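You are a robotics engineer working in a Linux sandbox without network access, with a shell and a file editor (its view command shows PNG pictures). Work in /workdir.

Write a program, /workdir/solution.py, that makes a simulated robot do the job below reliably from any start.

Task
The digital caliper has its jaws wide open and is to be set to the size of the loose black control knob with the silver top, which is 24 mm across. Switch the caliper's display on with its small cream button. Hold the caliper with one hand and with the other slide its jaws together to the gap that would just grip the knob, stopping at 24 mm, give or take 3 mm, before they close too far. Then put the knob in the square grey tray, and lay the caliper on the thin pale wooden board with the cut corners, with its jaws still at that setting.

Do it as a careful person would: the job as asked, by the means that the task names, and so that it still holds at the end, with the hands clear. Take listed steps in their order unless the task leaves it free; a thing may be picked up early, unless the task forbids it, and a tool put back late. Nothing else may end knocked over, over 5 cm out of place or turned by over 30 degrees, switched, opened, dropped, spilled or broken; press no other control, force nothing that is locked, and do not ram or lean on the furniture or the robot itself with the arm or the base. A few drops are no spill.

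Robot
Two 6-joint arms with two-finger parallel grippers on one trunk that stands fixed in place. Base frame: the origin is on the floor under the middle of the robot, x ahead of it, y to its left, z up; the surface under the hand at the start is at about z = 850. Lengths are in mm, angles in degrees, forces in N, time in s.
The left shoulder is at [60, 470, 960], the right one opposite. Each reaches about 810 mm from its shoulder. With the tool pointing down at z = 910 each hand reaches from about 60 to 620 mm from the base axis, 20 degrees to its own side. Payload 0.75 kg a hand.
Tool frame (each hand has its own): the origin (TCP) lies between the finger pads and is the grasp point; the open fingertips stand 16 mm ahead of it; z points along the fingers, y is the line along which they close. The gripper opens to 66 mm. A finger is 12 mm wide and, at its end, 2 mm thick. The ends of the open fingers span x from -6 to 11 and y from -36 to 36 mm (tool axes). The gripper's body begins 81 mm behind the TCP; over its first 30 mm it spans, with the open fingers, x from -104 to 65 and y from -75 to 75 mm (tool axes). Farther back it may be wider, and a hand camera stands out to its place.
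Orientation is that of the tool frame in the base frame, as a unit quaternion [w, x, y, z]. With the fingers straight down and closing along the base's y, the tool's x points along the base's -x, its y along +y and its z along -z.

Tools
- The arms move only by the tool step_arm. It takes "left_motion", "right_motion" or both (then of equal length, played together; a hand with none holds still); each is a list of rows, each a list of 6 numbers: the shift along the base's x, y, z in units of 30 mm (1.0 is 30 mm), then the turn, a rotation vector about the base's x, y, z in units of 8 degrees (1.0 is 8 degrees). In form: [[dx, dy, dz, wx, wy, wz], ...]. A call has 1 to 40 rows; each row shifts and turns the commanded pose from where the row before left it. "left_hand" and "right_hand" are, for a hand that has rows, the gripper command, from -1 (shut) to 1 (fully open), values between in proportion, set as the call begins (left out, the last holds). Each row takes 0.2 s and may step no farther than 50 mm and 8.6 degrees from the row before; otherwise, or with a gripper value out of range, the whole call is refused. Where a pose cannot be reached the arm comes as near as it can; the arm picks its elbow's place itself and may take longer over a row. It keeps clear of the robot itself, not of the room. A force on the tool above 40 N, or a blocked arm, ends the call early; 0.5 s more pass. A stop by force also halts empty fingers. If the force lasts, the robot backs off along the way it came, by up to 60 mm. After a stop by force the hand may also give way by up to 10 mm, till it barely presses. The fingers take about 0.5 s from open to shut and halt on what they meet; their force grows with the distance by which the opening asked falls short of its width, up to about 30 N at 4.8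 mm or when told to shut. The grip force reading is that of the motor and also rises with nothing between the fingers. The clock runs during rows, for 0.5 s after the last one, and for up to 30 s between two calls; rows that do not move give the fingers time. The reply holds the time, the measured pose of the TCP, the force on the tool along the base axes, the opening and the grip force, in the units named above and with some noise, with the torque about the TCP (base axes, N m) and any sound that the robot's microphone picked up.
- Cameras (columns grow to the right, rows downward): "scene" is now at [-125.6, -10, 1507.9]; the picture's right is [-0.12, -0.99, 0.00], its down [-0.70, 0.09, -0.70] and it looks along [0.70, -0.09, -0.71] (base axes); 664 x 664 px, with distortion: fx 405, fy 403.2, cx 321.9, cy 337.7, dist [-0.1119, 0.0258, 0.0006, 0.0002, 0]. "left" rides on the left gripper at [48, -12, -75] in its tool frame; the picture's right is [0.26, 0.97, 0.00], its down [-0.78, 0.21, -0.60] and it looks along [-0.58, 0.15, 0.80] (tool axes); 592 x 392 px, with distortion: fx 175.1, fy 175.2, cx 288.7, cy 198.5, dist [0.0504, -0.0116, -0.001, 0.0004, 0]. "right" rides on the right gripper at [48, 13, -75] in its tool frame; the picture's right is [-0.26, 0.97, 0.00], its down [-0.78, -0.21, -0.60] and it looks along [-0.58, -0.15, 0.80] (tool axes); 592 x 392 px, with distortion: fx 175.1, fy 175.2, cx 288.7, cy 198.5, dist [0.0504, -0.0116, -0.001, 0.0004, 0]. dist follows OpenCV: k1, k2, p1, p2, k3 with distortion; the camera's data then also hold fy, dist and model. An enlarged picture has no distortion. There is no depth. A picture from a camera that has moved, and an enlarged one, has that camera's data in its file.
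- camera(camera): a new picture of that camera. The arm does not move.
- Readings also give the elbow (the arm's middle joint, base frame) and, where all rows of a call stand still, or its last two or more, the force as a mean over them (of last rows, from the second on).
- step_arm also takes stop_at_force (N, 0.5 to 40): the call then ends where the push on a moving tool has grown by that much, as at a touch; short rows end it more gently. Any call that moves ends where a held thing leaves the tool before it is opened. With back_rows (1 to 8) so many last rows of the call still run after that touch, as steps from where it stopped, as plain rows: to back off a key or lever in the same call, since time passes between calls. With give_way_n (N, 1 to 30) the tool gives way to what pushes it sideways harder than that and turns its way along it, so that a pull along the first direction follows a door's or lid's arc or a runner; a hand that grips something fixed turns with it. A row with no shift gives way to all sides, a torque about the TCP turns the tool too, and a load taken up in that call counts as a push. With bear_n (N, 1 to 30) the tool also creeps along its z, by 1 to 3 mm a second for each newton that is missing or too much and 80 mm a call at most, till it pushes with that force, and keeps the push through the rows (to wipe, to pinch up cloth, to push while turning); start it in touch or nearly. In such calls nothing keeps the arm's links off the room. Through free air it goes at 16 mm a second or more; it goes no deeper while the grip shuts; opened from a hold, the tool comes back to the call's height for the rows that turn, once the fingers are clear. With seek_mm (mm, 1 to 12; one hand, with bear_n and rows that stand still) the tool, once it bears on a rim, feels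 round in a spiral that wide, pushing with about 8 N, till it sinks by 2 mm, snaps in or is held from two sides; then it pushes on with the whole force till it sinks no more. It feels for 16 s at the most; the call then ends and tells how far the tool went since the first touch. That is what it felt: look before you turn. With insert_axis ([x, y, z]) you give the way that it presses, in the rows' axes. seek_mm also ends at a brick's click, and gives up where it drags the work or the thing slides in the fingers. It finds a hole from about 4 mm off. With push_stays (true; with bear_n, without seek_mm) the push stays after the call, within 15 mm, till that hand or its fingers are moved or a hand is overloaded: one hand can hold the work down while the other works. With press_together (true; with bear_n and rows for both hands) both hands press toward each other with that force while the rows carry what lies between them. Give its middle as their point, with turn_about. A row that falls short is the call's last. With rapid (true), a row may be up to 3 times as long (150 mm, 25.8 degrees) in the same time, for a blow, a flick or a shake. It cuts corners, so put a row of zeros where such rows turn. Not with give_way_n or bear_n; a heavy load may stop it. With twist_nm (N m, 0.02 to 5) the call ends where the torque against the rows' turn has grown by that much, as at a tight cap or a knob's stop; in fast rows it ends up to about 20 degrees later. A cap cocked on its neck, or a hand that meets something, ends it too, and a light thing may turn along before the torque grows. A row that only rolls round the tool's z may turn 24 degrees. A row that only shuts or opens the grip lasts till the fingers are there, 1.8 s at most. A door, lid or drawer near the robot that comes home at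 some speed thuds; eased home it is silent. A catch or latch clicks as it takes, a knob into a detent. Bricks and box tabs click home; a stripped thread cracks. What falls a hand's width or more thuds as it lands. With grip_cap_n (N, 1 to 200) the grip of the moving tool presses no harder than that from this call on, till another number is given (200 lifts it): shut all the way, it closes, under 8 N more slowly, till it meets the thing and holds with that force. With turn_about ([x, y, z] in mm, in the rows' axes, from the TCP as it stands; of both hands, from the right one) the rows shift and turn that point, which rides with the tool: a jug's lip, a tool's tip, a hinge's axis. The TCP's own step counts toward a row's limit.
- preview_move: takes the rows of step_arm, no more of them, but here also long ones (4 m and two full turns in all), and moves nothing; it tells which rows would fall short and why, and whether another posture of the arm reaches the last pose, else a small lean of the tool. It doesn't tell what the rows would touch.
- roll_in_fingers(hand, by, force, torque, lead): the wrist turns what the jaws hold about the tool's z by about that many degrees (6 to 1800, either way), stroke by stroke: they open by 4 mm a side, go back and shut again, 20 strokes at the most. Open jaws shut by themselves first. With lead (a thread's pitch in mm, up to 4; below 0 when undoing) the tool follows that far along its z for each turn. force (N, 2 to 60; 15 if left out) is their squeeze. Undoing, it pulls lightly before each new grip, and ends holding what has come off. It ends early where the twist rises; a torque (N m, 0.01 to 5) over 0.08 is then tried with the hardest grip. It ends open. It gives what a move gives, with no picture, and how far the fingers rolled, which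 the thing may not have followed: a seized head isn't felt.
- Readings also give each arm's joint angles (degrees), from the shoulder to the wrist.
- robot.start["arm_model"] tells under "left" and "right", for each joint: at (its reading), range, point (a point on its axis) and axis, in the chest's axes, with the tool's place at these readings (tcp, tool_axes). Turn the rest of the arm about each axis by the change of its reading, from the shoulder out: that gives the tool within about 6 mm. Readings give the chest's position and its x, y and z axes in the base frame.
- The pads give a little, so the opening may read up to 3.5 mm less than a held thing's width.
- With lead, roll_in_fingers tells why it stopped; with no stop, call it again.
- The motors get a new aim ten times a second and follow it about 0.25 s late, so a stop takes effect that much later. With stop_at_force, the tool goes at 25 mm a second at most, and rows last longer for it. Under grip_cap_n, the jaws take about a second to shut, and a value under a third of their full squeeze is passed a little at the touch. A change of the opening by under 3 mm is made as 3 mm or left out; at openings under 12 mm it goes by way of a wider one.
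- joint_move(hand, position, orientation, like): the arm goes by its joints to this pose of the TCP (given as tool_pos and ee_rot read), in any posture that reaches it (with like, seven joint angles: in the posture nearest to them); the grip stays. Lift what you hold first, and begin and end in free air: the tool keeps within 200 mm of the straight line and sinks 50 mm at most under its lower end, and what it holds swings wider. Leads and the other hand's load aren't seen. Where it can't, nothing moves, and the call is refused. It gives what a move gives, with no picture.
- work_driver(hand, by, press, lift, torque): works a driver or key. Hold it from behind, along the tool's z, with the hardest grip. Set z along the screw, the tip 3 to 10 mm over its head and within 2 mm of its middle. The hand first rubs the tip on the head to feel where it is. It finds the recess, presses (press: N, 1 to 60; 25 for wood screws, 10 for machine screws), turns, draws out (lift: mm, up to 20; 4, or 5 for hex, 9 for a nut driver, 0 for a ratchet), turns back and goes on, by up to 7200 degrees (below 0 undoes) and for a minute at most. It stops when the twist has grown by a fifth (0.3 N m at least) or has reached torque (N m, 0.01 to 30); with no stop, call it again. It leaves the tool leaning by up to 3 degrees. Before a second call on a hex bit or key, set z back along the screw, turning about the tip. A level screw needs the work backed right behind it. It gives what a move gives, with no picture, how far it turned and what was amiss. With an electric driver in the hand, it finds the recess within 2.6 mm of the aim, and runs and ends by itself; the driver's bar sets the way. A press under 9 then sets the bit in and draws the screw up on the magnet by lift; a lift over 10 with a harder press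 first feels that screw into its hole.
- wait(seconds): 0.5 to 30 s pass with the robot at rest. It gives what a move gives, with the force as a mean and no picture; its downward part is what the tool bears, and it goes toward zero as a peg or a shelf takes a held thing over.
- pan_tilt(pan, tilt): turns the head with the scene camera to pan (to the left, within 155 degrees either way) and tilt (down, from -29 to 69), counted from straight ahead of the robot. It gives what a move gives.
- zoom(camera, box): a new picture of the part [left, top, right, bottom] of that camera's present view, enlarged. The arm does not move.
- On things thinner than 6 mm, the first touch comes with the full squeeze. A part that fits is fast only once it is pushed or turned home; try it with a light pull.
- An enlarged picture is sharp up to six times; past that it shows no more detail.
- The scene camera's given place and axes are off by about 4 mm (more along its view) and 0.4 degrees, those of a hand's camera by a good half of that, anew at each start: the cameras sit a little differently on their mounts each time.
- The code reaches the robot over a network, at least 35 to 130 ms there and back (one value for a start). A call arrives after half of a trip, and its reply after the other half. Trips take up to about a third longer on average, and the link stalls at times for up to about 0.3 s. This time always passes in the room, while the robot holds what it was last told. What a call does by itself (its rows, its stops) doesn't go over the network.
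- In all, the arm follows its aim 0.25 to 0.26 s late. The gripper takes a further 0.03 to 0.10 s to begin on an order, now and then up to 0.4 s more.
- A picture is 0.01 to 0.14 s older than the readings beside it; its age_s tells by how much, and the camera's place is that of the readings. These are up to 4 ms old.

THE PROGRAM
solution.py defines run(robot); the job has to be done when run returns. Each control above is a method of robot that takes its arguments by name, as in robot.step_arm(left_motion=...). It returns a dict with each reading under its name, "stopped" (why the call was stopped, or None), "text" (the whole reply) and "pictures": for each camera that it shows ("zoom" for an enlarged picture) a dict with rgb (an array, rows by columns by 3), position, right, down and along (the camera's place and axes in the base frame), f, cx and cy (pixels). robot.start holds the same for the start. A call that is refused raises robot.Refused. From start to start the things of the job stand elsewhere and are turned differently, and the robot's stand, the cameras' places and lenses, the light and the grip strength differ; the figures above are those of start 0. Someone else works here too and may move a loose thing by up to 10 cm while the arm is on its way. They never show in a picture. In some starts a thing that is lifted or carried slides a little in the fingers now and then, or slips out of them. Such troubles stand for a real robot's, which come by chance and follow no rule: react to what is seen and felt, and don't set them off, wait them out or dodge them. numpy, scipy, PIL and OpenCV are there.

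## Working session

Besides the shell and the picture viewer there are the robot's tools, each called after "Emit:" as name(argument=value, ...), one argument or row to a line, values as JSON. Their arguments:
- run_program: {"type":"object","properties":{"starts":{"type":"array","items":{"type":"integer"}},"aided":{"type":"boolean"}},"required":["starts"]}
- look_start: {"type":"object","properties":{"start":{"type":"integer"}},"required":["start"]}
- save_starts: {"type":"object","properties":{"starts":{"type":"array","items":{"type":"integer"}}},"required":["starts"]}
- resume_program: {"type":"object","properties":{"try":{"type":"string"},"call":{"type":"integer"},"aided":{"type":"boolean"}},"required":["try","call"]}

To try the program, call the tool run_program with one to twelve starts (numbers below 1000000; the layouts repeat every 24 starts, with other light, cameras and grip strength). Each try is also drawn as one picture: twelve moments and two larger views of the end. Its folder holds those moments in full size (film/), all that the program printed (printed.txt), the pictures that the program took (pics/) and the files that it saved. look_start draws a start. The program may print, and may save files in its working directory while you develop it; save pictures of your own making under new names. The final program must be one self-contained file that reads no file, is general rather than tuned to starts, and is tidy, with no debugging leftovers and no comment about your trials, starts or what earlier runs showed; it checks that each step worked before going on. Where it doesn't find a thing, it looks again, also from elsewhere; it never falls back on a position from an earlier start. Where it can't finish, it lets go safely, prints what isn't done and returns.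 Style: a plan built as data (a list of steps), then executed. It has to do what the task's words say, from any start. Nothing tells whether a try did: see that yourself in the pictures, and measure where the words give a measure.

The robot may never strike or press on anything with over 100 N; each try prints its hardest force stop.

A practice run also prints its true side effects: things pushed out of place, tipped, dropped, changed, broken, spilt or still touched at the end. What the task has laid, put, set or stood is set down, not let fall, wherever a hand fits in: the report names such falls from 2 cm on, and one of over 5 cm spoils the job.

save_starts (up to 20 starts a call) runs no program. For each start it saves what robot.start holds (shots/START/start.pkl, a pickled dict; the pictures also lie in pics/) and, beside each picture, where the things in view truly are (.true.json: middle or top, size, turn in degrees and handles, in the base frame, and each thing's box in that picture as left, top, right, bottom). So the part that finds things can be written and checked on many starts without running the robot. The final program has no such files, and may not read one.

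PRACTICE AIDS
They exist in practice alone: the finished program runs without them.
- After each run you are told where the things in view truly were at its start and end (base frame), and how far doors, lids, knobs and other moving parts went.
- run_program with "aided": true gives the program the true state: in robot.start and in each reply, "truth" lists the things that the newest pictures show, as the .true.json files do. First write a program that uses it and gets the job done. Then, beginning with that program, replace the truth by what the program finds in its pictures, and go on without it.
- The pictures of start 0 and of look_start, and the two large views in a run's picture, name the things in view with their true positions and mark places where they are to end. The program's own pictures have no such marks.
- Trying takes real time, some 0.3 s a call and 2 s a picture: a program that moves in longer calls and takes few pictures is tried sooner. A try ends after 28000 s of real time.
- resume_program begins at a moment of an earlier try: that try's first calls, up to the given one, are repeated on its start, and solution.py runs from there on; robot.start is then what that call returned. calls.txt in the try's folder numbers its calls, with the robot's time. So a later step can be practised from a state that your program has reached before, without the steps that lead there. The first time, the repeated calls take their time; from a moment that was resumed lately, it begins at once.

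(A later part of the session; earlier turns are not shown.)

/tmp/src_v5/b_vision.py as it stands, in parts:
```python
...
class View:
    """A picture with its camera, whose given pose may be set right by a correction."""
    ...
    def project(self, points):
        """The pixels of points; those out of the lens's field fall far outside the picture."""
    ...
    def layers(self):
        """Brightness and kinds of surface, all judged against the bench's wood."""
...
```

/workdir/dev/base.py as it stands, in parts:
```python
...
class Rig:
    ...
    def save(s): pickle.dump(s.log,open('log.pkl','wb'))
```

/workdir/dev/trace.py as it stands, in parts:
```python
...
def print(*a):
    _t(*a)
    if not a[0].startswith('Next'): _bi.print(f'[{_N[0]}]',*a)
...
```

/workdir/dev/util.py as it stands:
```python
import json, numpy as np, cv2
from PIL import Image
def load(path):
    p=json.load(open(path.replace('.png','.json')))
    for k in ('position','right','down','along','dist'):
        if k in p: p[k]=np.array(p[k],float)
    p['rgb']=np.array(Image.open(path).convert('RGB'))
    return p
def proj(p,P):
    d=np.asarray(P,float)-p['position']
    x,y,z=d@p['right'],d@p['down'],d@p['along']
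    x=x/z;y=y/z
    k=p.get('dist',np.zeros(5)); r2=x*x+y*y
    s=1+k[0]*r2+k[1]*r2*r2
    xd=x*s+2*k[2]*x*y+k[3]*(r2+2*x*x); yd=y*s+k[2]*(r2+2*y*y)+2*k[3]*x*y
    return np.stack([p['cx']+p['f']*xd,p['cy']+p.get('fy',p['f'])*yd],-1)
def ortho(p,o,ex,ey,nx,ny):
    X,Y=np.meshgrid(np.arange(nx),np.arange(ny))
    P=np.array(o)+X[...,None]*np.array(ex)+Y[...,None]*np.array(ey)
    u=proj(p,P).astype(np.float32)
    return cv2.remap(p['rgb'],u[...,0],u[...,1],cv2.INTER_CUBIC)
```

Emit:
run_program(
  starts=[18,24,13,2,4,14],
  aided=true,
)

```text
start 18: the program ran to its end; ended at 66 s after 30 calls; force stops 0; side effects: spare control knob was let fall 3 cm into its place; picture: runs/025_start18/film.png
truly, at the start (base frame, mm): digital caliper middle [347.0, -24.0, 853.0], turned -90.0 degrees; caliper slider middle [359.0, -20.0, 857.0], slid to 70.0 (shut 0.0, open 149.0); spare control knob middle [447.0, 81.0, 857.0], turned -137.0 degrees; grey tray top [536.0, 200.0, 854.0], turned -13.0 degrees; maple cover blank middle [317.0, -255.0, 854.0], turned -107.0 degrees; soldering jig middle [540.0, 20.0, 864.0], turned -75.0 degrees; grey tray middle [536.0, 200.0, 862.0], turned -13.0 degrees; pot nut spanner middle [480.0, 325.0, 851.0], turned -88.0 degrees; white guitar pick middle [528.0, 295.0, 851.0], turned -86.0 degrees; orange guitar pick middle [528.0, 335.0, 851.0], turned -122.0 degrees
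truly, at the end (base frame, mm): caliper power button middle [350.0, -22.0, 864.0], slid to -0.0 (shut 0.0, open 1.0); digital caliper middle [347.0, -24.0, 853.0], turned -90.0 degrees; caliper slider middle [359.0, -20.0, 857.0], slid to 70.0 (shut 0.0, open 149.0); spare control knob middle [508.0, 189.0, 861.0], turned -174.0 degrees; grey tray top [536.0, 200.0, 854.0], turned -13.0 degrees; maple cover blank middle [317.0, -255.0, 854.0], turned -107.0 degrees; spare guitar neck middle [505.0, -453.0, 863.0], turned -90.0 degrees; pot nut spanner middle [480.0, 325.0, 851.0], turned -88.0 degrees; brass wire brush middle [532.0, 519.0, 862.0], turned -98.0 degrees; orange guitar pick middle [528.0, 335.0, 851.0], turned -122.0 degrees; white guitar pick middle [528.0, 295.0, 851.0], turned -86.0 degrees; kitchen scale tare button middle [594.0, -425.0, 869.0], slid to -0.0 (shut 0.0, open 2.0); long fret stone middle [575.0, -535.0, 856.0], turned -86.0 degrees; yoghurt cup middle [584.0, 594.0, 877.0], turned -160.0 degrees; green screwdriver middle [568.0, -695.0, 858.0], turned -85.0 degrees; plastic template middle [309.0, 660.0, 731.0], turned -90.0 degrees
truly, parts that move: caliper slider slides from 0 (shut) to 149 (open) mm: 70 at the start, 70 to 70 on the way, 70 at the end; filter pointer knob turns from 0 (shut) to 150 (open) degrees: 135 at the start, 135 to 135 on the way, 135 at the end; bass tone knob turns from 0 (shut) to 300 (open) degrees: 250 at the start, 250 to 250 on the way, 250 at the end; caliper power button slides from 0 (shut) to 1 (open) mm: -0 at the start, -0 to -0 on the way, -0 at the end; amplifier volume knob turns from 0 (shut) to 300 (open) degrees: 0 at the start, 0 to 0 on the way, 0 at the end; kitchen scale tare button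 slides from 0 (shut) to 2 (open) mm: -0 at the start, -0 to -0 on the way, -0 at the end
drop mode 0
[24] Beginning again: dropped on purpose.
[30] The job is done.
calls 30 real 84

start 24: the program ran to its end; ended at 388 s after 267 calls; force stops 0; side effects: spare knob tipped; spare control knob was let fall 5 cm into its place; picture: runs/025_start24/film.png
truly, at the start (base frame, mm): digital caliper middle [347.0, -24.0, 853.0], turned -90.0 degrees; caliper slider middle [359.0, -20.0, 857.0], slid to 70.0 (shut 0.0, open 149.0); spare control knob middle [450.0, 100.0, 857.0], turned -90.0 degrees; grey tray top [480.0, 200.0, 854.0], turned -90.0 degrees; maple cover blank middle [291.0, -307.0, 854.0], turned 19.0 degrees; grey tray middle [480.0, 200.0, 862.0], turned -90.0 degrees; soldering jig middle [540.0, 20.0, 864.0], turned -75.0 degrees; pot nut spanner middle [480.0, 325.0, 851.0], turned -88.0 degrees; white guitar pick middle [528.0, 295.0, 851.0], turned -86.0 degrees; orange guitar pick middle [528.0, 335.0, 851.0], turned -122.0 degrees
truly, at the end (base frame, mm): caliper power button middle [350.0, -22.0, 864.0], slid to -0.0 (shut 0.0, open 1.0); digital caliper middle [347.0, -24.0, 853.0], turned -90.0 degrees; caliper slider middle [359.0, -20.0, 857.0], slid to 70.0 (shut 0.0, open 149.0); spare control knob middle [502.0, 192.0, 864.0], turned -86.0 degrees; grey tray top [480.0, 199.0, 854.0], turned -90.0 degrees; maple cover blank middle [291.0, -307.0, 854.0], turned 19.0 degrees; spare guitar neck middle [505.0, -453.0, 863.0], turned -90.0 degrees; pot nut spanner middle [480.0, 325.0, 851.0], turned -88.0 degrees; brass wire brush middle [532.0, 519.0, 862.0], turned -98.0 degrees; orange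 guitar pick middle [528.0, 335.0, 851.0], turned -122.0 degrees; white guitar pick middle [528.0, 295.0, 851.0], turned -86.0 degrees; kitchen scale tare button middle [594.0, -425.0, 869.0], slid to -0.0 (shut 0.0, open 2.0); long fret stone middle [575.0, -535.0, 856.0], turned -86.0 degrees; grey tray middle [480.0, 199.0, 862.0], turned -90.0 degrees; yoghurt cup middle [584.0, 594.0, 877.0], turned -160.0 degrees; green screwdriver middle [568.0, -695.0, 858.0], turned -85.0 degrees
truly, parts that move: caliper slider slides from 0 (shut) to 149 (open) mm: 70 at the start, 70 to 70 on the way, 70 at the end; kitchen scale tare button slides from 0 (shut) to 2 (open) mm: -0 at the start, -0 to -0 on the way, -0 at the end; caliper power button slides from 0 (shut) to 1 (open) mm: -0 at the start, -0 to -0 on the way, -0 at the end; amplifier volume knob turns from 0 (shut) to 300 (open) degrees: 0 at the start, 0 to 0 on the way, 0 at the end
drop mode 0
[23] Beginning again: dropped on purpose.
[48] Beginning again: the knob is nowhere to be seen.
[70] Beginning again: the knob is nowhere to be seen.
[88] Beginning again: the knob is not where it was.
[111] Beginning again: the knob is nowhere to be seen.
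[132] Beginning again: the knob is nowhere to be seen.
[149] Beginning again: the knob is not where it was.
[172] Beginning again: the knob is nowhere to be seen.
[189] Beginning again: the knob is not where it was.
[212] Beginning again: the knob is nowhere to be seen.
[229] Beginning again: the knob is not where it was.
[252] Beginning again: the knob is nowhere to be seen.
[267] Not done: put the knob in the tray.
calls 267 real 493

start 13: the program ran to its end; ended at 67 s after 33 calls; force stops 0; side effects: spare control knob was let fall 5 cm into its place; picture: runs/025_start13/film.png
truly, at the start (base frame, mm): digital caliper middle [348.0, -24.0, 853.0], turned -90.0 degrees; caliper slider middle [359.0, -20.0, 857.0], slid to 70.0 (shut 0.0, open 149.0); spare control knob middle [449.0, 93.0, 857.0], turned 58.0 degrees; grey tray top [461.0, 195.0, 854.0], turned -100.0 degrees; maple cover blank middle [311.0, -246.0, 854.0], turned 154.0 degrees; grey tray middle [461.0, 195.0, 862.0], turned -100.0 degrees; pot nut spanner middle [480.0, 325.0, 851.0], turned -88.0 degrees; white guitar pick middle [528.0, 295.0, 851.0], turned -85.0 degrees; soldering jig middle [540.0, 20.0, 864.0], turned -75.0 degrees; orange guitar pick middle [528.0, 335.0, 851.0], turned -121.0 degrees; spare guitar neck middle [505.0, -453.0, 863.0], turned -90.0 degrees; amplifier volume knob middle [720.0, 278.0, 1053.0], turned to 0.0 degrees (shut 0.0, open 300.0); silver jack plug middle [708.0, 324.0, 1053.0], turned -90.0 degrees; kitchen scale tare button middle [594.0, -425.0, 869.0], slid to -0.0 (shut 0.0, open 2.0); steel bridge plate middle [645.0, 10.0, 857.0], turned -98.0 degrees
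truly, at the end (base frame, mm): caliper power button middle [350.0, -22.0, 864.0], slid to -0.0 (shut 0.0, open 1.0); digital caliper middle [348.0, -24.0, 853.0], turned -90.0 degrees; caliper slider middle [359.0, -20.0, 857.0], slid to 70.0 (shut 0.0, open 149.0); spare control knob middle [469.0, 198.0, 861.0], turned 17.0 degrees; grey tray top [461.0, 195.0, 854.0], turned -100.0 degrees; maple cover blank middle [311.0, -246.0, 854.0], turned 154.0 degrees; spare guitar neck middle [505.0, -453.0, 863.0], turned -90.0 degrees; pot nut spanner middle [480.0, 325.0, 851.0], turned -88.0 degrees; brass wire brush middle [532.0, 519.0, 862.0], turned -97.0 degrees; orange guitar pick middle [528.0, 335.0, 851.0], turned -121.0 degrees; white guitar pick middle [528.0, 295.0, 851.0], turned -85.0 degrees; kitchen scale tare button middle [594.0, -425.0, 869.0], slid to -0.0 (shut 0.0, open 2.0); long fret stone middle [575.0, -535.0, 856.0], turned -86.0 degrees; grey tray middle [461.0, 195.0, 862.0], turned -100.0 degrees; yoghurt cup middle [584.0, 595.0, 877.0], turned -160.0 degrees; green screwdriver middle [568.0, -695.0, 858.0], turned -85.0 degrees
truly, parts that move: caliper slider slides from 0 (shut) to 149 (open) mm: 70 at the start, 70 to 70 on the way, 70 at the end; amplifier volume knob turns from 0 (shut) to 300 (open) degrees: 0 at the start, 0 to 0 on the way, 0 at the end; kitchen scale tare button slides from 0 (shut) to 2 (open) mm: -0 at the start, -0 to -0 on the way, -0 at the end; filter pointer knob turns from 0 (shut) to 150 (open) degrees: 135 at the start, 135 to 135 on the way, 135 at the end; bass tone knob turns from 0 (shut) to 300 (open) degrees: 250 at the start, 250 to 250 on the way, 250 at the end; caliper power button slides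 from 0 (shut) to 1 (open) mm: -0 at the start, -0 to -0 on the way, -0 at the end
drop mode 0
[27] Beginning again: dropped on purpose.
[33] The job is done.
calls 33 real 74

start 2: the program ran to its end; ended at 70 s after 31 calls; force stops 0; side effects: spare knob tipped; spare control knob was let fall 3 cm into its place; picture: runs/025_start2/film.png
truly, at the start (base frame, mm): digital caliper middle [397.0, -24.0, 853.0], turned -90.0 degrees; caliper slider middle [409.0, -20.0, 857.0], slid to 70.0 (shut 0.0, open 149.0); spare control knob middle [500.0, 100.0, 857.0], turned -90.0 degrees; grey tray top [572.0, 193.0, 854.0], turned 97.0 degrees; maple cover blank middle [425.0, -248.0, 854.0], turned -121.0 degrees; grey tray middle [572.0, 193.0, 862.0], turned 97.0 degrees; soldering jig middle [590.0, 20.0, 864.0], turned -75.0 degrees; pot nut spanner middle [530.0, 325.0, 851.0], turned -88.0 degrees; white guitar pick middle [578.0, 295.0, 851.0], turned -86.0 degrees
truly, at the end (base frame, mm): digital caliper middle [397.0, -24.0, 853.0], turned -90.0 degrees; caliper slider middle [409.0, -20.0, 857.0], slid to 70.0 (shut 0.0, open 149.0); spare control knob middle [565.0, 162.0, 864.0], turned -101.0 degrees; grey tray top [572.0, 193.0, 854.0], turned 97.0 degrees; maple cover blank middle [425.0, -248.0, 854.0], turned -121.0 degrees; spare guitar neck middle [555.0, -453.0, 863.0], turned -90.0 degrees; pot nut spanner middle [530.0, 325.0, 851.0], turned -88.0 degrees; brass wire brush middle [582.0, 519.0, 862.0], turned -98.0 degrees; orange guitar pick middle [578.0, 335.0, 851.0], turned -122.0 degrees; white guitar pick middle [578.0, 295.0, 851.0], turned -86.0 degrees; long fret stone middle [625.0, -535.0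, 856.0], turned -86.0 degrees; kitchen scale tare button middle [644.0, -425.0, 869.0], slid to -0.0 (shut 0.0, open 2.0); plastic template middle [359.0, 660.0, 731.0], turned -90.0 degrees; yoghurt cup middle [634.0, 594.0, 877.0], turned -160.0 degrees; grey tray middle [572.0, 193.0, 862.0], turned 97.0 degrees; green screwdriver middle [618.0, -695.0, 858.0], turned -85.0 degrees
truly, parts that move: caliper slider slides from 0 (shut) to 149 (open) mm: 70 at the start, 70 to 70 on the way, 70 at the end; filter pointer knob turns from 0 (shut) to 150 (open) degrees: 135 at the start, 135 to 135 on the way, 135 at the end; caliper power button slides from 0 (shut) to 1 (open) mm: -0 at the start, -0 to -0 on the way, -0 at the end; amplifier volume knob turns from 0 (shut) to 300 (open) degrees: 0 at the start, 0 to 0 on the way, 0 at the end; kitchen scale tare button slides from 0 (shut) to 2 (open) mm: -0 at the start, -0 to -0 on the way, -0 at the end
drop mode 0
[25] Beginning again: dropped on purpose.
[31] The job is done.
calls 31 real 85

start 4: the program ran to its end; ended at 400 s after 225 calls; force stops 0; side effects: spare knob tipped; spare knob was dropped, not set down; spare control knob was let fall 6 cm into its place; picture: runs/025_start4/film.png
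truly, at the start (base frame, mm): digital caliper middle [397.0, -24.0, 853.0], turned -90.0 degrees; caliper slider middle [409.0, -20.0, 857.0], slid to 70.0 (shut 0.0, open 149.0); spare control knob middle [500.0, 100.0, 857.0], turned -90.0 degrees; grey tray top [548.0, 196.0, 854.0], turned 8.0 degrees; maple cover blank middle [341.0, -304.0, 854.0], turned 147.0 degrees; grey tray middle [548.0, 196.0, 862.0], turned 8.0 degrees; pot nut spanner middle [530.0, 325.0, 851.0], turned -88.0 degrees; soldering jig middle [590.0, 20.0, 864.0], turned -75.0 degrees; white guitar pick middle [578.0, 295.0, 851.0], turned -86.0 degrees
truly, at the end (base frame, mm): digital caliper middle [397.0, -24.0, 853.0], turned -90.0 degrees; caliper slider middle [409.0, -20.0, 857.0], slid to 70.0 (shut 0.0, open 149.0); spare control knob middle [565.0, 211.0, 861.0], turned 68.0 degrees; grey tray top [548.0, 196.0, 854.0], turned 8.0 degrees; maple cover blank middle [341.0, -304.0, 854.0], turned 147.0 degrees; spare guitar neck middle [555.0, -453.0, 863.0], turned -90.0 degrees; pot nut spanner middle [530.0, 325.0, 851.0], turned -88.0 degrees; brass wire brush middle [582.0, 519.0, 862.0], turned -98.0 degrees; orange guitar pick middle [578.0, 335.0, 851.0], turned -122.0 degrees; white guitar pick middle [578.0, 295.0, 851.0], turned -86.0 degrees; long fret stone middle [625.0, -535.0, 856.0], turned -86.0 degrees; kitchen scale tare button middle [644.0, -425.0, 869.0], slid to -0.0 (shut 0.0, open 2.0); plastic template middle [359.0, 660.0, 731.0], turned -90.0 degrees; grey tray middle [548.0, 196.0, 862.0], turned 8.0 degrees; yoghurt cup middle [634.0, 594.0, 877.0], turned -160.0 degrees; green screwdriver middle [618.0, -695.0, 858.0], turned -85.0 degrees
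truly, parts that move: caliper slider slides from 0 (shut) to 149 (open) mm: 70 at the start, 70 to 70 on the way, 70 at the end; caliper power button slides from 0 (shut) to 1 (open) mm: -0 at the start, -0 to -0 on the way, -0 at the end; amplifier volume knob turns from 0 (shut) to 300 (open) degrees: 0 at the start, 0 to 0 on the way, 0 at the end; kitchen scale tare button slides from 0 (shut) to 2 (open) mm: -0 at the start, -0 to -0 on the way, -0 at the end
drop mode 0
[22] Beginning again: dropped on purpose.
[44] Beginning again: the left hand missed its grip.
[68] Beginning again: the left hand missed its grip.
[93] Beginning again: the left hand missed its grip.
[116] Beginning again: the left hand missed its grip.
[139] Beginning again: the left hand missed its grip.
[163] Beginning again: the left hand missed its grip.
[188] Beginning again: the left hand missed its grip.
[212] Beginning again: the left hand missed its grip.
[225] Not done: stand the knob up if it has toppled.
calls 225 real 479

start 14: the program ran to its end; ended at 251 s after 147 calls; force stops 0; side effects: none; picture: runs/025_start14/film.png
truly, at the start (base frame, mm): digital caliper middle [389.0, -23.0, 853.0], turned -118.0 degrees; caliper slider middle [400.0, -25.0, 857.0], slid to 70.0 (shut 0.0, open 149.0); spare control knob middle [504.0, 108.0, 857.0], turned -160.0 degrees; grey tray top [587.0, 148.0, 854.0], turned -88.0 degrees; maple cover blank middle [347.0, -283.0, 854.0], turned -149.0 degrees; grey tray middle [587.0, 148.0, 862.0], turned -88.0 degrees; soldering jig middle [590.0, 20.0, 864.0], turned -75.0 degrees; pot nut spanner middle [530.0, 325.0, 851.0], turned -88.0 degrees; white guitar pick middle [578.0, 295.0, 851.0],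 turned -86.0 degrees
truly, at the end (base frame, mm): caliper power button middle [392.0, -23.0, 864.0], slid to -0.0 (shut 0.0, open 1.0); digital caliper middle [389.0, -23.0, 853.0], turned -118.0 degrees; caliper slider middle [400.0, -25.0, 857.0], slid to 70.0 (shut 0.0, open 149.0); spare control knob middle [593.0, 149.0, 861.0], turned 111.0 degrees; grey tray top [588.0, 148.0, 854.0], turned -88.0 degrees; maple cover blank middle [347.0, -283.0, 854.0], turned -149.0 degrees; spare guitar neck middle [555.0, -453.0, 863.0], turned -90.0 degrees; pot nut spanner middle [530.0, 325.0, 851.0], turned -88.0 degrees; brass wire brush middle [582.0, 519.0, 862.0], turned -98.0 degrees; orange guitar pick middle [578.0, 335.0, 851.0], turned -122.0 degrees; white guitar pick middle [578.0, 295.0, 851.0], turned -86.0 degrees; kitchen scale tare button middle [644.0, -425.0, 869.0], slid to -0.0 (shut 0.0, open 2.0); long fret stone middle [625.0, -535.0, 856.0], turned -86.0 degrees; plastic template middle [359.0, 660.0, 731.0], turned -90.0 degrees; yoghurt cup middle [634.0, 594.0, 877.0], turned -160.0 degrees; green screwdriver middle [618.0, -695.0, 858.0], turned -85.0 degrees
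truly, parts that move: caliper slider slides from 0 (shut) to 149 (open) mm: 70 at the start, 70 to 70 on the way, 70 at the end; caliper power button slides from 0 (shut) to 1 (open) mm: -0 at the start, -0 to -0 on the way, -0 at the end; amplifier volume knob turns from 0 (shut) to 300 (open) degrees: 0 at the start, 0 to 0 on the way, 0 at the end; kitchen scale tare button slides from 0 (shut) to 2 (open) mm: -0 at the start, -0 to -0 on the way, -0 at the end
drop mode 0
[24] Beginning again: dropped on purpose.
[147] The job is done.
calls 147 real 262
```

```bash
cd /workdir; for s in 24 2 4; do echo == $s; ls runs/025_start$s/pics | head -50 | tr '\n' ' '; echo; done; sed -n 1,200p runs/025_start24/trace.txt | grep -v sink | sed -n 20,90p
```

```text
== 24
000_left.json 000_left.png 000_right.json 000_right.png 000_scene.json 000_scene.png 005_scene.json 005_scene.png 006_zoom.json 006_zoom.png 008_zoom.json 008_zoom.png 009_zoom.json 009_zoom.png 013_left.json 013_left.png 017_left.json 017_left.png 036_scene.json 036_scene.png 037_zoom.json 037_zoom.png 039_zoom.json 039_zoom.png 040_zoom.json 040_zoom.png 041_zoom.json 041_zoom.png 042_zoom.json 042_zoom.png 043_zoom.json 043_zoom.png 044_zoom.json 044_zoom.png 047_left.json 047_left.png 048_zoom.json 048_zoom.png 049_zoom.json 049_zoom.png 050_zoom.json 050_zoom.png 051_zoom.json 051_zoom.png 055_right.json 055_right.png 056_zoom.json 056_zoom.png 057_zoom.json 057_zoom.png 
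== 2
000_left.json 000_left.png 000_right.json 000_right.png 000_scene.json 000_scene.png 005_scene.json 005_scene.png 006_zoom.json 006_zoom.png 008_zoom.json 008_zoom.png 009_zoom.json 009_zoom.png 013_left.json 013_left.png 017_left.json 017_left.png 037_scene.json 037_scene.png 038_zoom.json 038_zoom.png 040_zoom.json 040_zoom.png 041_zoom.json 041_zoom.png 
== 4
000_left.json 000_left.png 000_right.json 000_right.png 000_scene.json 000_scene.png 005_scene.json 005_scene.png 006_zoom.json 006_zoom.png 008_zoom.json 008_zoom.png 009_zoom.json 009_zoom.png 013_left.json 013_left.png 017_left.json 017_left.png 034_scene.json 034_scene.png 035_zoom.json 035_zoom.png 037_zoom.json 037_zoom.png 038_zoom.json 038_zoom.png 039_zoom.json 039_zoom.png 040_zoom.json 040_zoom.png 041_zoom.json 041_zoom.png 042_zoom.json 042_zoom.png 043_zoom.json 043_zoom.png 048_left.json 048_left.png 064_scene.json 064_scene.png 065_zoom.json 065_zoom.png 066_zoom.json 066_zoom.png 068_zoom.json 068_zoom.png 069_zoom.json 069_zoom.png 070_zoom.json 070_zoom.png 
 [14] left move [451.0, 101.0, 877.0] hd 122 err [-1.8, 0.5, -0.6] [0.1, -0.1, -0.2] F [0.0, -1.0, 6.0] w 43.0
 [17] left open_to 0 -> 18.9 33.4 [449.4, 102.3, 870.9] [-11.0, 10.0, 1.0]
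 [18] left move [449.0, 102.0, 909.0] hd 121 err [0.9, -0.7, -0.3] [-0.2, -0.2, -0.3] F [0.0, -0.0, -9.0] w 18.9
 [19] left move [464.0, 150.0, 909.0] hd 121 err [1.0, 0.4, 1.5] [-0.3, 0.3, 0.0] F [6.0, -4.0, -5.0] w 18.9
 [20] left move [478.0, 199.0, 910.0] hd 121 err [0.2, -0.9, 0.1] [-0.0, 0.1, 0.2] F [17.0, -12.0, -0.0] w 18.9
 [21] left move [478.0, 198.0, 920.0] hd 122 err [-0.5, -6.2, 3.3] [-0.7, -0.0, -2.4] F [2.0, -1.0, 5.0] w 18.9
 [22] left open_to 40 -> 39.8 0.0 [477.4, 192.0, 922.8] [2.0, -0.0, 3.0]
 [23] left move [478.0, 198.0, 930.0] hd 122 err [-3.2, 2.3, -3.9] [0.9, 2.2, 0.7] F [-17.0, 10.0, -3.0] w 39.8
Beginning again: dropped on purpose.
 [24] left move [475.0, 200.0, 976.0] hd 123 err [1.8, -0.4, -9.0] [0.4, 0.7, 0.1] F [-0.0, 0.0, -8.0] w 39.8
 [25] left move [304.0, 442.0, 1061.0] hd 180 err [0.8, 2.3, 7.4] [0.2, -1.5, 0.4] F [12.0, -2.0, 4.0] w 39.8
 [26] left open_to 66 -> 66.0 0.0 [304.4, 444.1, 1068.3] [10.0, -1.0, 4.0]
    rating caliper 0.64 [361.0, 14.0]
 [28] found caliper [361.0, 13.8] -90 scene 
    gauge 45.0 -> 69.5
    rating knob 0.3 [588.0, -365.0]
    rating knob 0.31 [588.0, -366.0]
    rating knob 0.18 [441.0, 194.0]
    rating knob 0.18 [441.0, 186.0]
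    rating knob 0.56 [511.0, 192.0]
    rating knob 0.0 [444.0, 95.0]
    rating knob 0.56 [512.0, 192.0]
    rating knob 0.0 [472.0, 194.0]
 [35] left move [405.0, 141.0, 1036.0] hd 180 err [-1.4, -2.6, -9.3] [0.8, 0.0, 0.5] F [-18.0, 16.0, -10.0] w 66.0
 [36] left look shift [3.8, 2.2, -3.4]
    rating knob 0.01 [357.0, -62.0]
    rating knob 0.18 [527.0, 245.0]
    rating knob 0.11 [356.0, 74.0]
    rating knob 0.06 [508.0, 194.0]
 [41] left move [304.0, 442.0, 1061.0] hd 180 err [-1.2, 0.8, 7.3] [-0.4, -0.5, -0.1] F [12.0, -2.0, 5.0] w 66.0
 [42] right move [405.0, -141.0, 1036.0] hd 180 err [-3.1, 6.9, -12.3] [-1.0, 0.1, -0.4] F [-17.0, -15.0, -7.0] w 66.0
 [43] right look shift [1.8, 2.3, 2.0]
    rating knob 0.16 [457.0, 148.0]
    rating knob 0.17 [457.0, 148.0]
    rating knob 0.1 [373.0, 34.0]
    rating knob 0.09 [373.0, 41.0]
 [48] right move [304.0, -442.0, 1061.0] hd 180 err [0.3, -1.4, 8.0] [0.3, -0.6, 0.2] F [11.0, 2.0, 4.0] w 66.0
   ! find the knob is nowhere to be seen
Beginning again: the knob is nowhere to be seen.
    rating caliper 0.64 [361.0, 14.0]
 [50] found caliper [361.0, 13.8] -90 scene 
    gauge 45.0 -> 69.5
    rating knob 0.3 [588.0, -365.0]
    rating knob 0.31 [588.0, -365.0]
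    rating knob 0.18 [441.0, 193.0]
    rating knob 0.18 [441.0, 188.0]
    rating knob 0.57 [511.0, 192.0]
    rating knob 0.0 [444.0, 95.0]
    rating knob 0.56 [512.0, 192.0]
    rating knob 0.0 [472.0, 194.0]
 [57] left move [405.0, 141.0, 1036.0] hd 180 err [-0.2, -2.8, -10.3] [1.2, 0.4, 0.1] F [-19.0, 16.0, -9.0] w 66.0
 [58] left look shift [4.1, 2.0, -3.5]
    rating knob 0.03 [357.0, -64.0]
    rating knob 0.17 [527.0, 246.0]
    rating knob 0.12 [356.0, 74.0]
    rating knob 0.06 [508.0, 194.0]
 [63] left move [304.0, 442.0, 1061.0] hd 180 err [-2.7, 0.6, 6.8] [-0.5, -0.3, -0.3] F [11.0, -2.0, 4.0] w 66.0
 [64] right move [405.0, -141.0, 1036.0] hd 180 err [-2.1, 2.0, -9.4] [-1.0, 0.4, -0.4] F [-17.0, -15.0, -8.0] w 66.0
 [65] right look shift [1.7, 2.0, 1.9]
    rating knob 0.16 [457.0, 147.0]
    rating knob 0.16 [458.0, 148.0]
    rating knob 0.12 [373.0, 30.0]
    rating knob 0.09 [378.0, -20.0]
 [70] right move [304.0, -442.0, 1061.0] hd 180 err [-1.7, -1.5, 8.5] [0.3, -0.3, 0.2] F [11.0, 3.0, 6.0] w 66.0
   ! find the knob is nowhere to be seen
Beginning again: the knob is nowhere to be seen.
    rating caliper 0.64 [361.0, 14.0]
 [72] found caliper [361.0, 13.8] -90 scene 
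    gauge 45.0 -> 69.5
    rating knob 0.3 [588.0, -365.0]
    rating knob 0.31 [588.0, -365.0]
```

```bash
cd /workdir; grep -v sink runs/025_start2/trace.txt | tail -12; grep -v sink runs/025_start4/trace.txt | sed -n 22,75p
```

```text
 [25] left move [570.0, 194.0, 928.0] hd 159 err [0.2, 0.9, 5.2] [-0.7, -0.6, -1.0] F [-16.0, 11.0, -3.0] w 39.8
Beginning again: dropped on purpose.
 [26] left move [304.0, 442.0, 1061.0] hd 180 err [5.3, 5.8, 9.5] [1.0, -1.4, 1.4] F [14.0, -3.0, 4.0] w 39.8
 [27] left open_to 66 -> 65.5 0.2 [309.2, 447.5, 1070.5] [-3.0, 0.0, -1.0]
    rating caliper 0.66 [412.0, 11.0]
 [29] found caliper [412.2, 11.2] -90 scene 
    gauge 45.0 -> 69.5
    rating knob 0.45 [588.0, 166.0]
 [30] found knob [587.8, 166.4] 0 scene 
    rating tray 0.96 [574.0, 192.0]
 [31] found tray [574.0, 191.6] 96 scene 
The job is done.
 [17] left move [498.0, 100.0, 910.0] hd 109 err [2.5, -0.6, 3.2] [-0.2, -0.5, 0.4] F [6.0, -4.0, -7.0] w 19.1
 [18] left move [522.0, 146.0, 912.0] hd 110 err [-0.7, -0.8, -1.0] [0.0, 0.1, 0.1] F [20.0, -11.0, -2.0] w 19.1
 [19] left move [544.0, 193.0, 911.0] hd 109 err [0.4, 1.2, -0.4] [0.6, 0.3, -0.2] F [-14.0, 5.0, 0.0] w 19.1
 [20] left move [544.0, 194.0, 920.0] hd 109 err [-3.5, -7.4, 0.0] [-0.8, 1.3, -2.9] F [3.0, -0.0, 5.0] w 19.1
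 [21] left open_to 40 -> 39.9 0.1 [540.6, 187.0, 919.8] [2.0, -3.0, 4.0]
 [22] left move [544.0, 194.0, 930.0] hd 109 err [-5.2, 2.0, -6.6] [1.2, 2.9, 0.3] F [-20.0, 9.0, -4.0] w 39.9
Beginning again: dropped on purpose.
 [23] left move [539.0, 196.0, 974.0] hd 110 err [1.3, 0.3, 0.3] [0.0, 0.2, 0.2] F [0.0, -1.0, -8.0] w 39.9
 [24] left move [304.0, 442.0, 1061.0] hd 180 err [0.3, 2.8, 6.6] [-0.1, -2.3, -0.2] F [12.0, -2.0, 4.0] w 39.9
 [25] left open_to 66 -> 66.0 0.0 [303.9, 445.1, 1067.5] [11.0, -3.0, 4.0]
    rating caliper 0.69 [409.0, 8.0]
 [27] found caliper [408.8, 7.5] -90 scene 
    gauge 45.0 -> 70.0
    rating knob 0.36 [642.0, -376.0]
    rating knob 0.36 [642.0, -376.0]
    rating knob 0.14 [504.0, 185.0]
    rating knob 0.16 [504.0, 187.0]
    rating knob 0.91 [562.0, 206.0]
 [32] found knob [562.0, 206.4] -2 scene toppled
Next: stand the knob up if it has toppled.
    rating tray 0.97 [544.0, 192.0]
 [33] found tray [544.4, 191.6] 8 scene 
    rating board 0.55 [340.0, -308.0]
 [34] found board [339.7, -307.8] 148 scene 
 [35] left move [561.0, 205.0, 963.0] hd -133 err [-4.2, -4.5, -14.2] [1.4, -0.2, -0.8] F [-18.0, 16.0, -5.0] w 66.0
 [36] left move [561.0, 205.0, 918.0] hd -133 err [-0.8, -0.6, 0.7] [0.1, 0.0, -0.1] F [2.0, -2.0, 5.0] w 66.0
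 [37] left look shift [0.5, 1.9, 0.6]
    hand rating 0.76 [-10.5, -10.5]
 [38] left open_to 43 -> 42.9 0.2 [559.8, 204.6, 916.5] [-11.0, 8.0, 1.0]
 [39] left move [550.0, 195.0, 892.0] hd -133 err [0.4, 1.2, -0.0] [-0.4, 0.1, 0.2] F [3.0, -2.0, 5.0] w 42.9
 [40] left move [550.0, 195.0, 879.0] hd -133 err [-0.2, -0.6, -0.1] [0.2, -0.3, -0.1] F [3.0, -2.0, 5.0] w 42.9
 [44] left open_to 0 -> 0.0 15.1 [549.6, 194.6, 870.2] [5.0, -5.0, 4.0]
Beginning again: the left hand missed its grip.
 [45] left open_to 38 -> 38.0 0.1 [549.6, 194.7, 869.9] [2.0, -3.0, 4.0]
 [46] left move [550.0, 195.0, 905.0] hd -133 err [0.8, -0.5, -1.9] [-0.1, 0.1, 0.2] F [1.0, 0.0, -8.0] w 38.0
 [47] left move [550.0, 194.0, 953.0] hd -133 err [-0.7, 1.3, 0.9] [0.1, -0.2, -0.1] F [-1.0, 2.0, -7.0] w 38.0
 [48] left move [304.0, 442.0, 1061.0] hd 180 err [6.0, -1.1, 15.0] [-1.3, -0.8, 0.0] F [12.0, -2.0, 4.0] w 38.0
 [49] left open_to 66 -> 66.0 0.0 [308.9, 440.1, 1076.4] [11.0, -3.0, 3.0]
    rating caliper 0.69 [409.0, 8.0]
 [51] found caliper [408.8, 7.5] -90 scene 
    gauge 45.0 -> 70.0
    rating knob 0.37 [642.0, -377.0]
    rating knob 0.36 [642.0, -376.0]
    rating knob 0.14 [504.0, 185.0]
    rating knob 0.16 [504.0, 188.0]
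    rating knob 0.91 [562.0, 206.0]
 [56] found knob [562.0, 206.4] -2 scene toppled
Next: stand the knob up if it has toppled.
    rating tray 0.97 [544.0, 192.0]
 [57] found tray [544.4, 191.6] 8 scene 
    rating board 0.55 [340.0, -308.0]
 [58] found board [339.7, -307.8] 148 scene 
 [59] left move [561.0, 205.0, 963.0] hd -133 err [-5.1, -3.1, -9.3] [1.3, 0.2, -1.2] F [-20.0, 17.0, -5.0] w 66.0
 [60] left move [561.0, 205.0, 918.0] hd -133 err [-1.0, -1.1, -0.2] [0.3, -0.2, 0.0] F [2.0, -3.0, 6.0] w 66.0
```

```bash
cd /workdir; python3 - <<'EOF'
from PIL import Image
fs=['runs/025_start24/pics/044_zoom.png','runs/025_start24/pics/047_left.png','runs/025_start2/pics/040_zoom.png','runs/025_start4/pics/042_zoom.png','runs/025_start4/pics/048_left.png','runs/025_start4/pics/043_zoom.png']
ims=[Image.open(f).convert('RGB') for f in fs]
print([i.size for i in ims])
W=Image.new('RGB',(1992,1328))
for k,i in enumerate(ims): W.paste(i,((k%3)*664,(k//3)*664))
W.save('/tmp/m.png')
EOF
```

```text
[(664, 664), (592, 392), (664, 664), (664, 664), (592, 392), (664, 664)]
```

View /tmp/m.png

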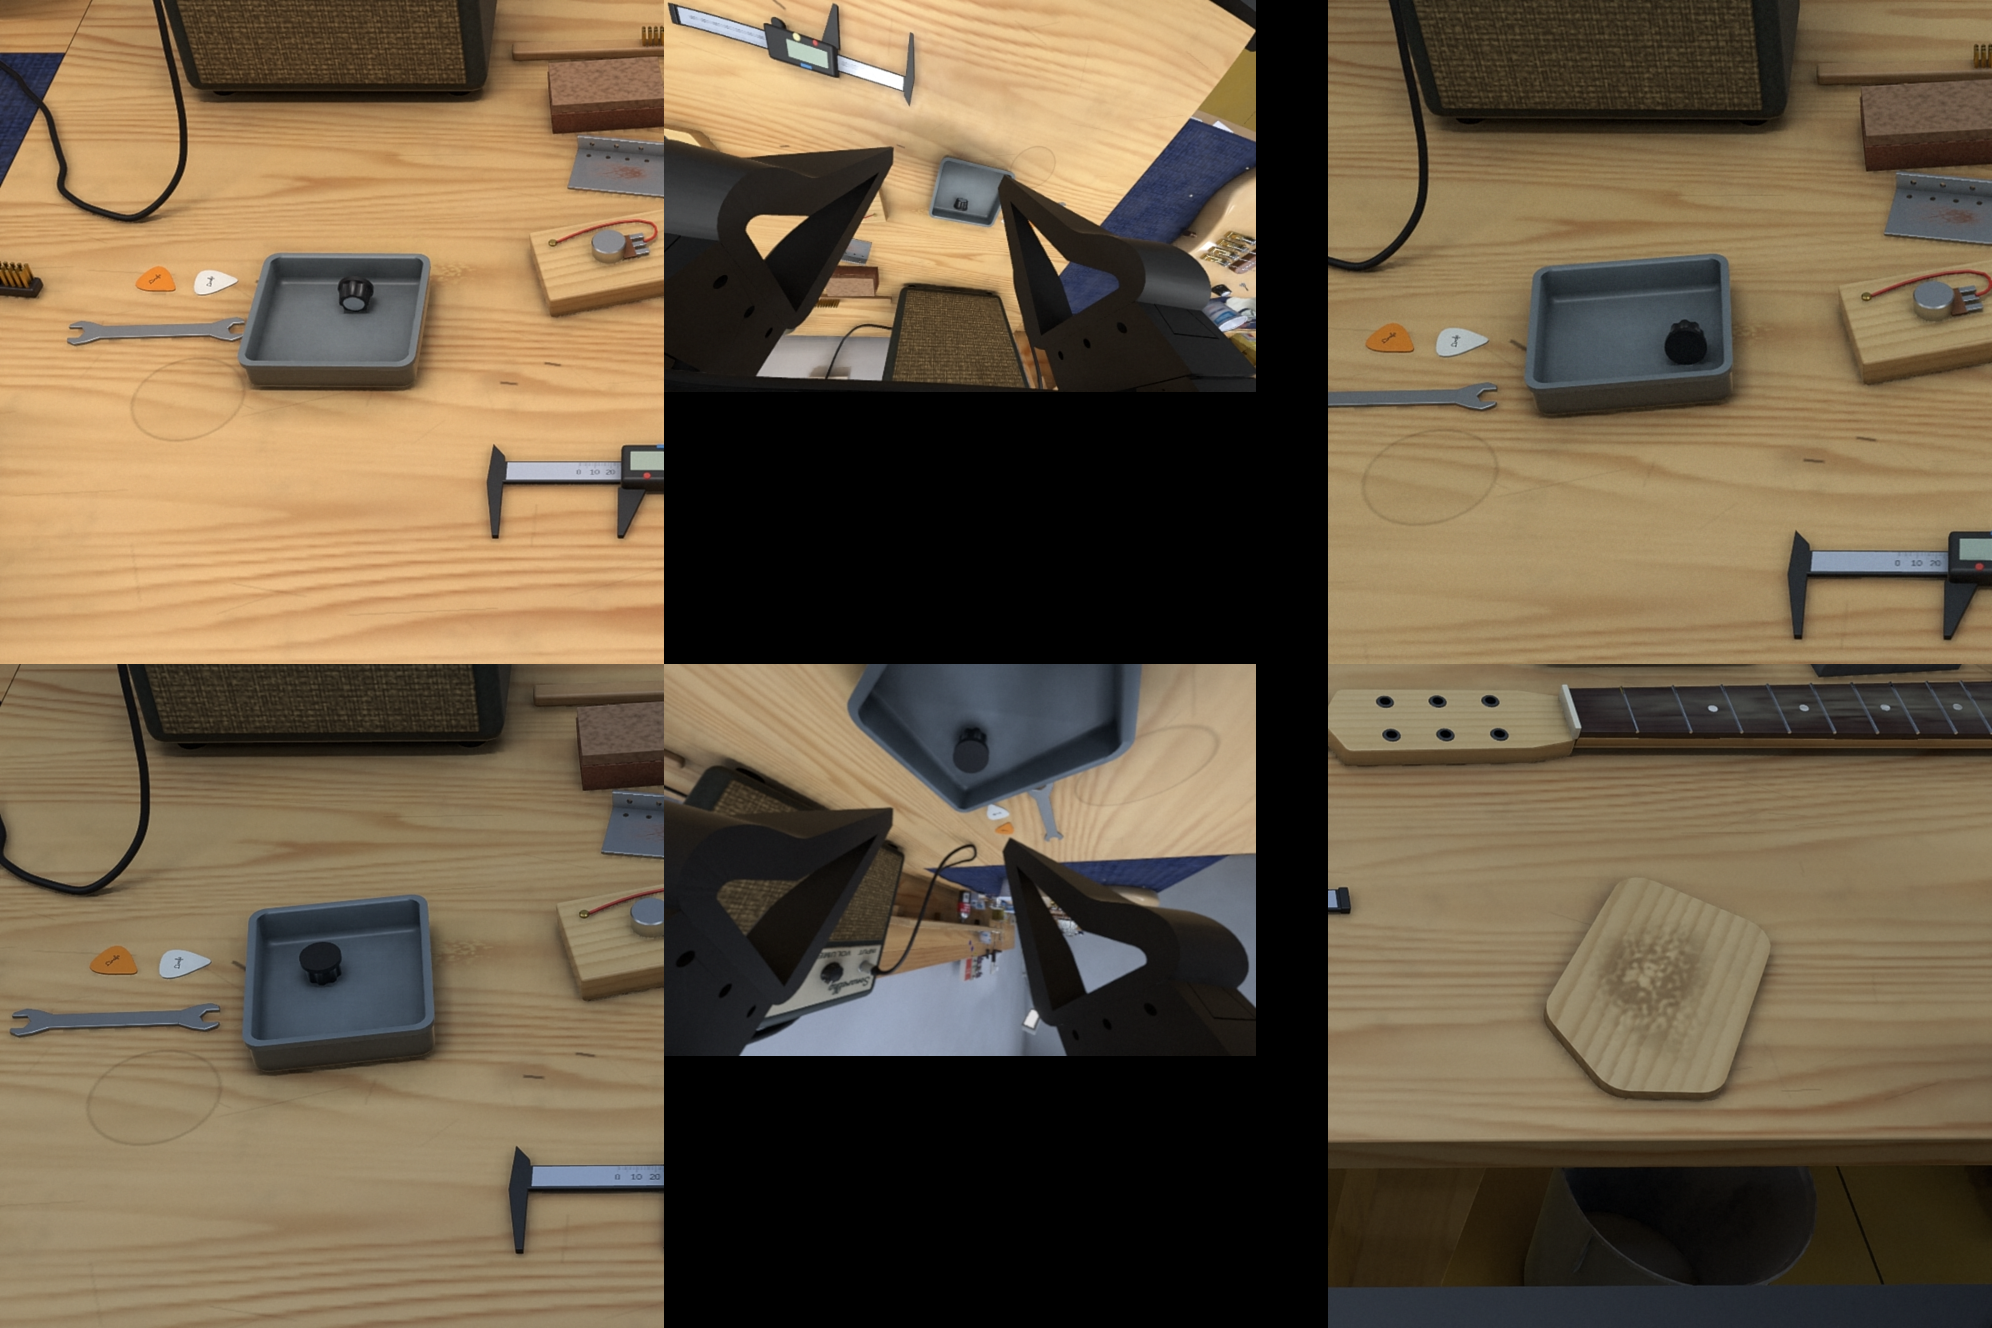

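```bash
cd /workdir; ls dev shots | tr '\n' ' '; echo; cat dev/lib.py; ls runs | wc -l; ls -d runs/02[2-5]* | tr '\n' ' '
```

```text
dev: ba.py bafinger.py base.py build.sh drop.py exp_fric.py exp_nudge.py forces.py fric.py lib.py mont.py sum.sh t_b.py t_board.py t_cal.py t_gap.py t_plan.py t_scene.py t_sight.py trace.py util.py  shots: 0 1 10 11 12 13 14 15 16 17 18 19 2 20 21 22 23 24 25 26 27 3 4 5 6 7 8 9 
import glob,sys,json,pickle,time
sys.path.insert(0,'/workdir/dev')
from util import load
from PIL import Image
for _f in sorted(glob.glob('/workdir/src/[a-y]_*.py')): exec(compile(open(_f).read(),_f,'exec'),globals())
def truth(s):
    T={}
    for c in ['scene','left','right']:
        for t in json.load(open(f'/workdir/shots/{s%24}/pics/000_{c}.true.json'))['things']:
            if 'centre' in t: T.setdefault(t['name'],t)
    return T
def draw(view,model,fit,sc=1):
    im=cv2.resize(view.rgb.astype(np.uint8),None,fx=sc,fy=sc,interpolation=cv2.INTER_CUBIC)
    P,Tn,_=model.outline(carried(np.linalg.inv(fit.pose),view.eye),fit.gap)
    px,n,o,w,op=match_edges(view,carried(fit.pose,P),Tn@fit.pose[:3,:3].T,2)
    for a,oo,ww,p in zip(px,o,w,op):
        if abs(a).max()<3000: cv2.circle(im,tuple(int(v) for v in ((a+.5)*sc-.5).round()),1,(0,255,0) if abs(oo)<.8 and ww>.3 and p else (255,0,255) if p else (0,128,255),-1)
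    return im
def tile(ims,cols,out):
    h=max(i.shape[0] for i in ims);w=max(i.shape[1] for i in ims);rows=(len(ims)+cols-1)//cols
    m=np.zeros((h*rows,w*cols,3),np.uint8)
    for k,i in enumerate(ims): m[k//cols*h:][:i.shape[0],k%cols*w:k%cols*w+i.shape[1]]=i
    Image.fromarray(m).save(out)
import os,re
def looks(run):
    """(call, side, view, pose, width, sights) for each hand look of a run"""
    L=pickle.load(open(f'{run}/log.pkl','rb'))
    files={h:[f for f in sorted(glob.glob(f'{run}/pics/*_{h}.png')) if not os.path.basename(f).startswith('000')] for h in('left','right')}
    out=[]
    for e in L:
        if e[0]=='look':
            f=files[e[2]].pop(0)
            out.append(dict(call=e[1],side=e[2],file=f,shift=e[5],pose=e[3],width=e[4],sights=[]))
        elif e[0]=='sight' and out: out[-1]['sights'].append(e[2:])
    return out
def vw(l): return View(load(l['file']),l['side'],l['shift'] if np.ndim(l['shift'])==2 else make_pose(l['shift']))
98
runs/022_start1008 runs/022_start1009 runs/022_start1010 runs/022_start1011 runs/022_start1012 runs/022_start1013 runs/022_start1014 runs/022_start1015 runs/022_start1016 runs/022_start1017 runs/022_start1018 runs/022_start1019 runs/023_start1009 runs/023_start1011 runs/023_start1013 runs/023_start1014 runs/023_start1019 runs/024_start13 runs/024_start18 runs/024_start24 runs/024_start34 runs/024_start5 runs/024_start8 runs/025_start13 runs/025_start14 runs/025_start18 runs/025_start2 runs/025_start24 runs/025_start4 
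```

```bash
cd /workdir; cat > /tmp/t1.py <<'EOF'
import sys; sys.path.insert(0,'/workdir/dev')
from lib import *
cases=[('runs/025_start24/pics/044_zoom.png',(502,192)),('runs/025_start2/pics/040_zoom.png',(565,162)),('runs/025_start4/pics/042_zoom.png',(565,211))]
ims=[]
for f,xy in cases:
    v=View(load(f),'scene'); u=v.project(np.r_[xy,862]).astype(int)
    L=v.layers['light'][u[1]-48:u[1]+48,u[0]-48:u[0]+48]
    np.set_printoptions(linewidth=200); print(f); print((L[18:70:4,16:80:3]*100).astype(int))
EOF
python3 /tmp/t1.py
```

```text
runs/025_start24/pics/044_zoom.png
[[34 34 34 35 34 34 34 35 34 33 33 33 32 32 32 30 32 32 33 32 34 34]
 [32 34 33 34 33 33 34 33 30 31 30 29 29 29 28 27 28 27 29 30 31 31]
 [32 31 31 31 32 30 30 30 28 26 25 25 25 25 25 25 25 24 26 27 27 28]
 [34 34 33 33 33 32 34 26 23 27 30 29 26 24 25 26 26 25 27 27 27 29]
 [53 54 53 53 52 50 19 14 10 22 31 14 12 17 18 18 46 44 46 46 46 46]
 [51 51 51 51 51 30 16 32 21 35 52 19 34 44 15 10 15 49 49 50 50 50]
 [53 53 54 53 53 22 19 27 21 32 57 21 40 40 15 11  9 46 49 50 51 50]
 [55 55 55 53 53 49 21 27 21 30 32 23 45 26 16 13 14 48 49 51 51 51]
 [58 58 58 56 54 47 17 14 17 32 35 25 14 13 16 12 30 41 46 49 49 51]
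 [60 60 59 57 53 44 12 50 52 53 53 53 53 43 12 15 24 30 40 48 52 53]
 [61 60 59 57 53 48 24 37 52 50 52 52 51 52 14 20 25 33 43 48 53 54]
 [62 62 61 61 57 51 46 23 15 30 39 39 31 12 11 22 29 41 50 52 54 55]
 [62 64 62 62 61 56 50 38 33 28 29 30 30 30 32 38 46 51 54 56 56 56]]
runs/025_start2/pics/040_zoom.png
[[59 58 59 57 58 59 56 57 54 56 58 56 55 54 52 51 50 51 50 50 49 46]
 [60 60 58 58 59 59 57 57 57 57 56 45 38 52 49 50 50 50 50 48 49 48]
 [59 59 60 61 59 57 56 55 42 30 21 22 20 18 15 17 32 50 50 49 49 48]
 [63 62 62 59 58 57 56 49 25 17 20 29 24 19 17 19 26 47 48 49 49 47]
 [61 62 61 58 56 56 55 39 16 14 10 10 10 10 14 17 21 21 34 46 47 45]
 [61 59 57 56 54 53 41 11  9 10  9  9  9  9  7  8 10 11 24 48 46 45]
 [60 58 57 54 54 53 13  9  9  9  9 10  9 10 10 10  8  9 11 41 43 43]
 [57 58 55 55 53 38  9  9  9  9  8 11  9 10 10  9  9  8 11 23 41 39]
 [58 55 54 53 50 31  9 10 10 10  9 10  9 10  9  9 10  9  9 15 31 35]
 [56 57 55 53 51 41  9  8  9 10  8 10 10 10  9 10  9 10 11 17 29 33]
 [58 58 56 53 50 46 20  9  9 10  9 10 10  8  9  9 10  9  9 23 26 30]
 [57 59 57 54 50 45 37 20  9  9  8  8  9  8  8  8  8 10 18 21 26 30]
 [58 58 57 54 48 48 37 30 23 18  8  9  6  7  9 16 23 21 24 34 37 38]]
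runs/025_start4/pics/042_zoom.png
[[29 31 32 32 32 33 32 32 32 31 31 32 30 29 29 30 31 30 30 31 30 30]
 [28 29 30 30 31 30 31 31 30 29 29 29 29 29 28 29 30 30 32 32 33 34]
 [28 27 29 29 29 30 32 33 34 36 36 37 38 39 40 41 44 45 47 50 51 54]
 [34 36 37 39 39 42 45 49 53 55 57 61 62 64 64 63 62 60 58 57 55 54]
 [59 59 58 58 54 53 51 49 50 48 43 28 21 20 20 21 21 34 50 50 51 52]
 [42 41 43 44 44 45 45 47 37 19 20 21 20 20 19 21 21 21 19 36 53 53]
 [44 44 45 46 47 46 46 22 20 20 20 20 21 20 20 20 20 20 21 20 53 55]
 [46 45 47 46 47 48 35 20 20 20 20 19 20 21 21 20 20 20 21 20 40 55]
 [47 48 48 49 49 49 31 20 21 20 21 20 20 21 20 21 20 21 20 20 34 52]
 [49 49 50 49 49 49 47 20 20 20 22 20 20 20 21 21 20 20 18 14 42 47]
 [51 52 52 52 51 50 46 25 18 20 21 21 20 21 20 20 16 10 13 11 35 40]
 [53 53 55 53 52 49 44 38 32 13 10 10 11 10 10 10 11 16 21  8 29 38]
 [53 53 54 53 51 49 43 35 27 23  7 13 19 15  9  8  9  9 16 10 31 39]]
```

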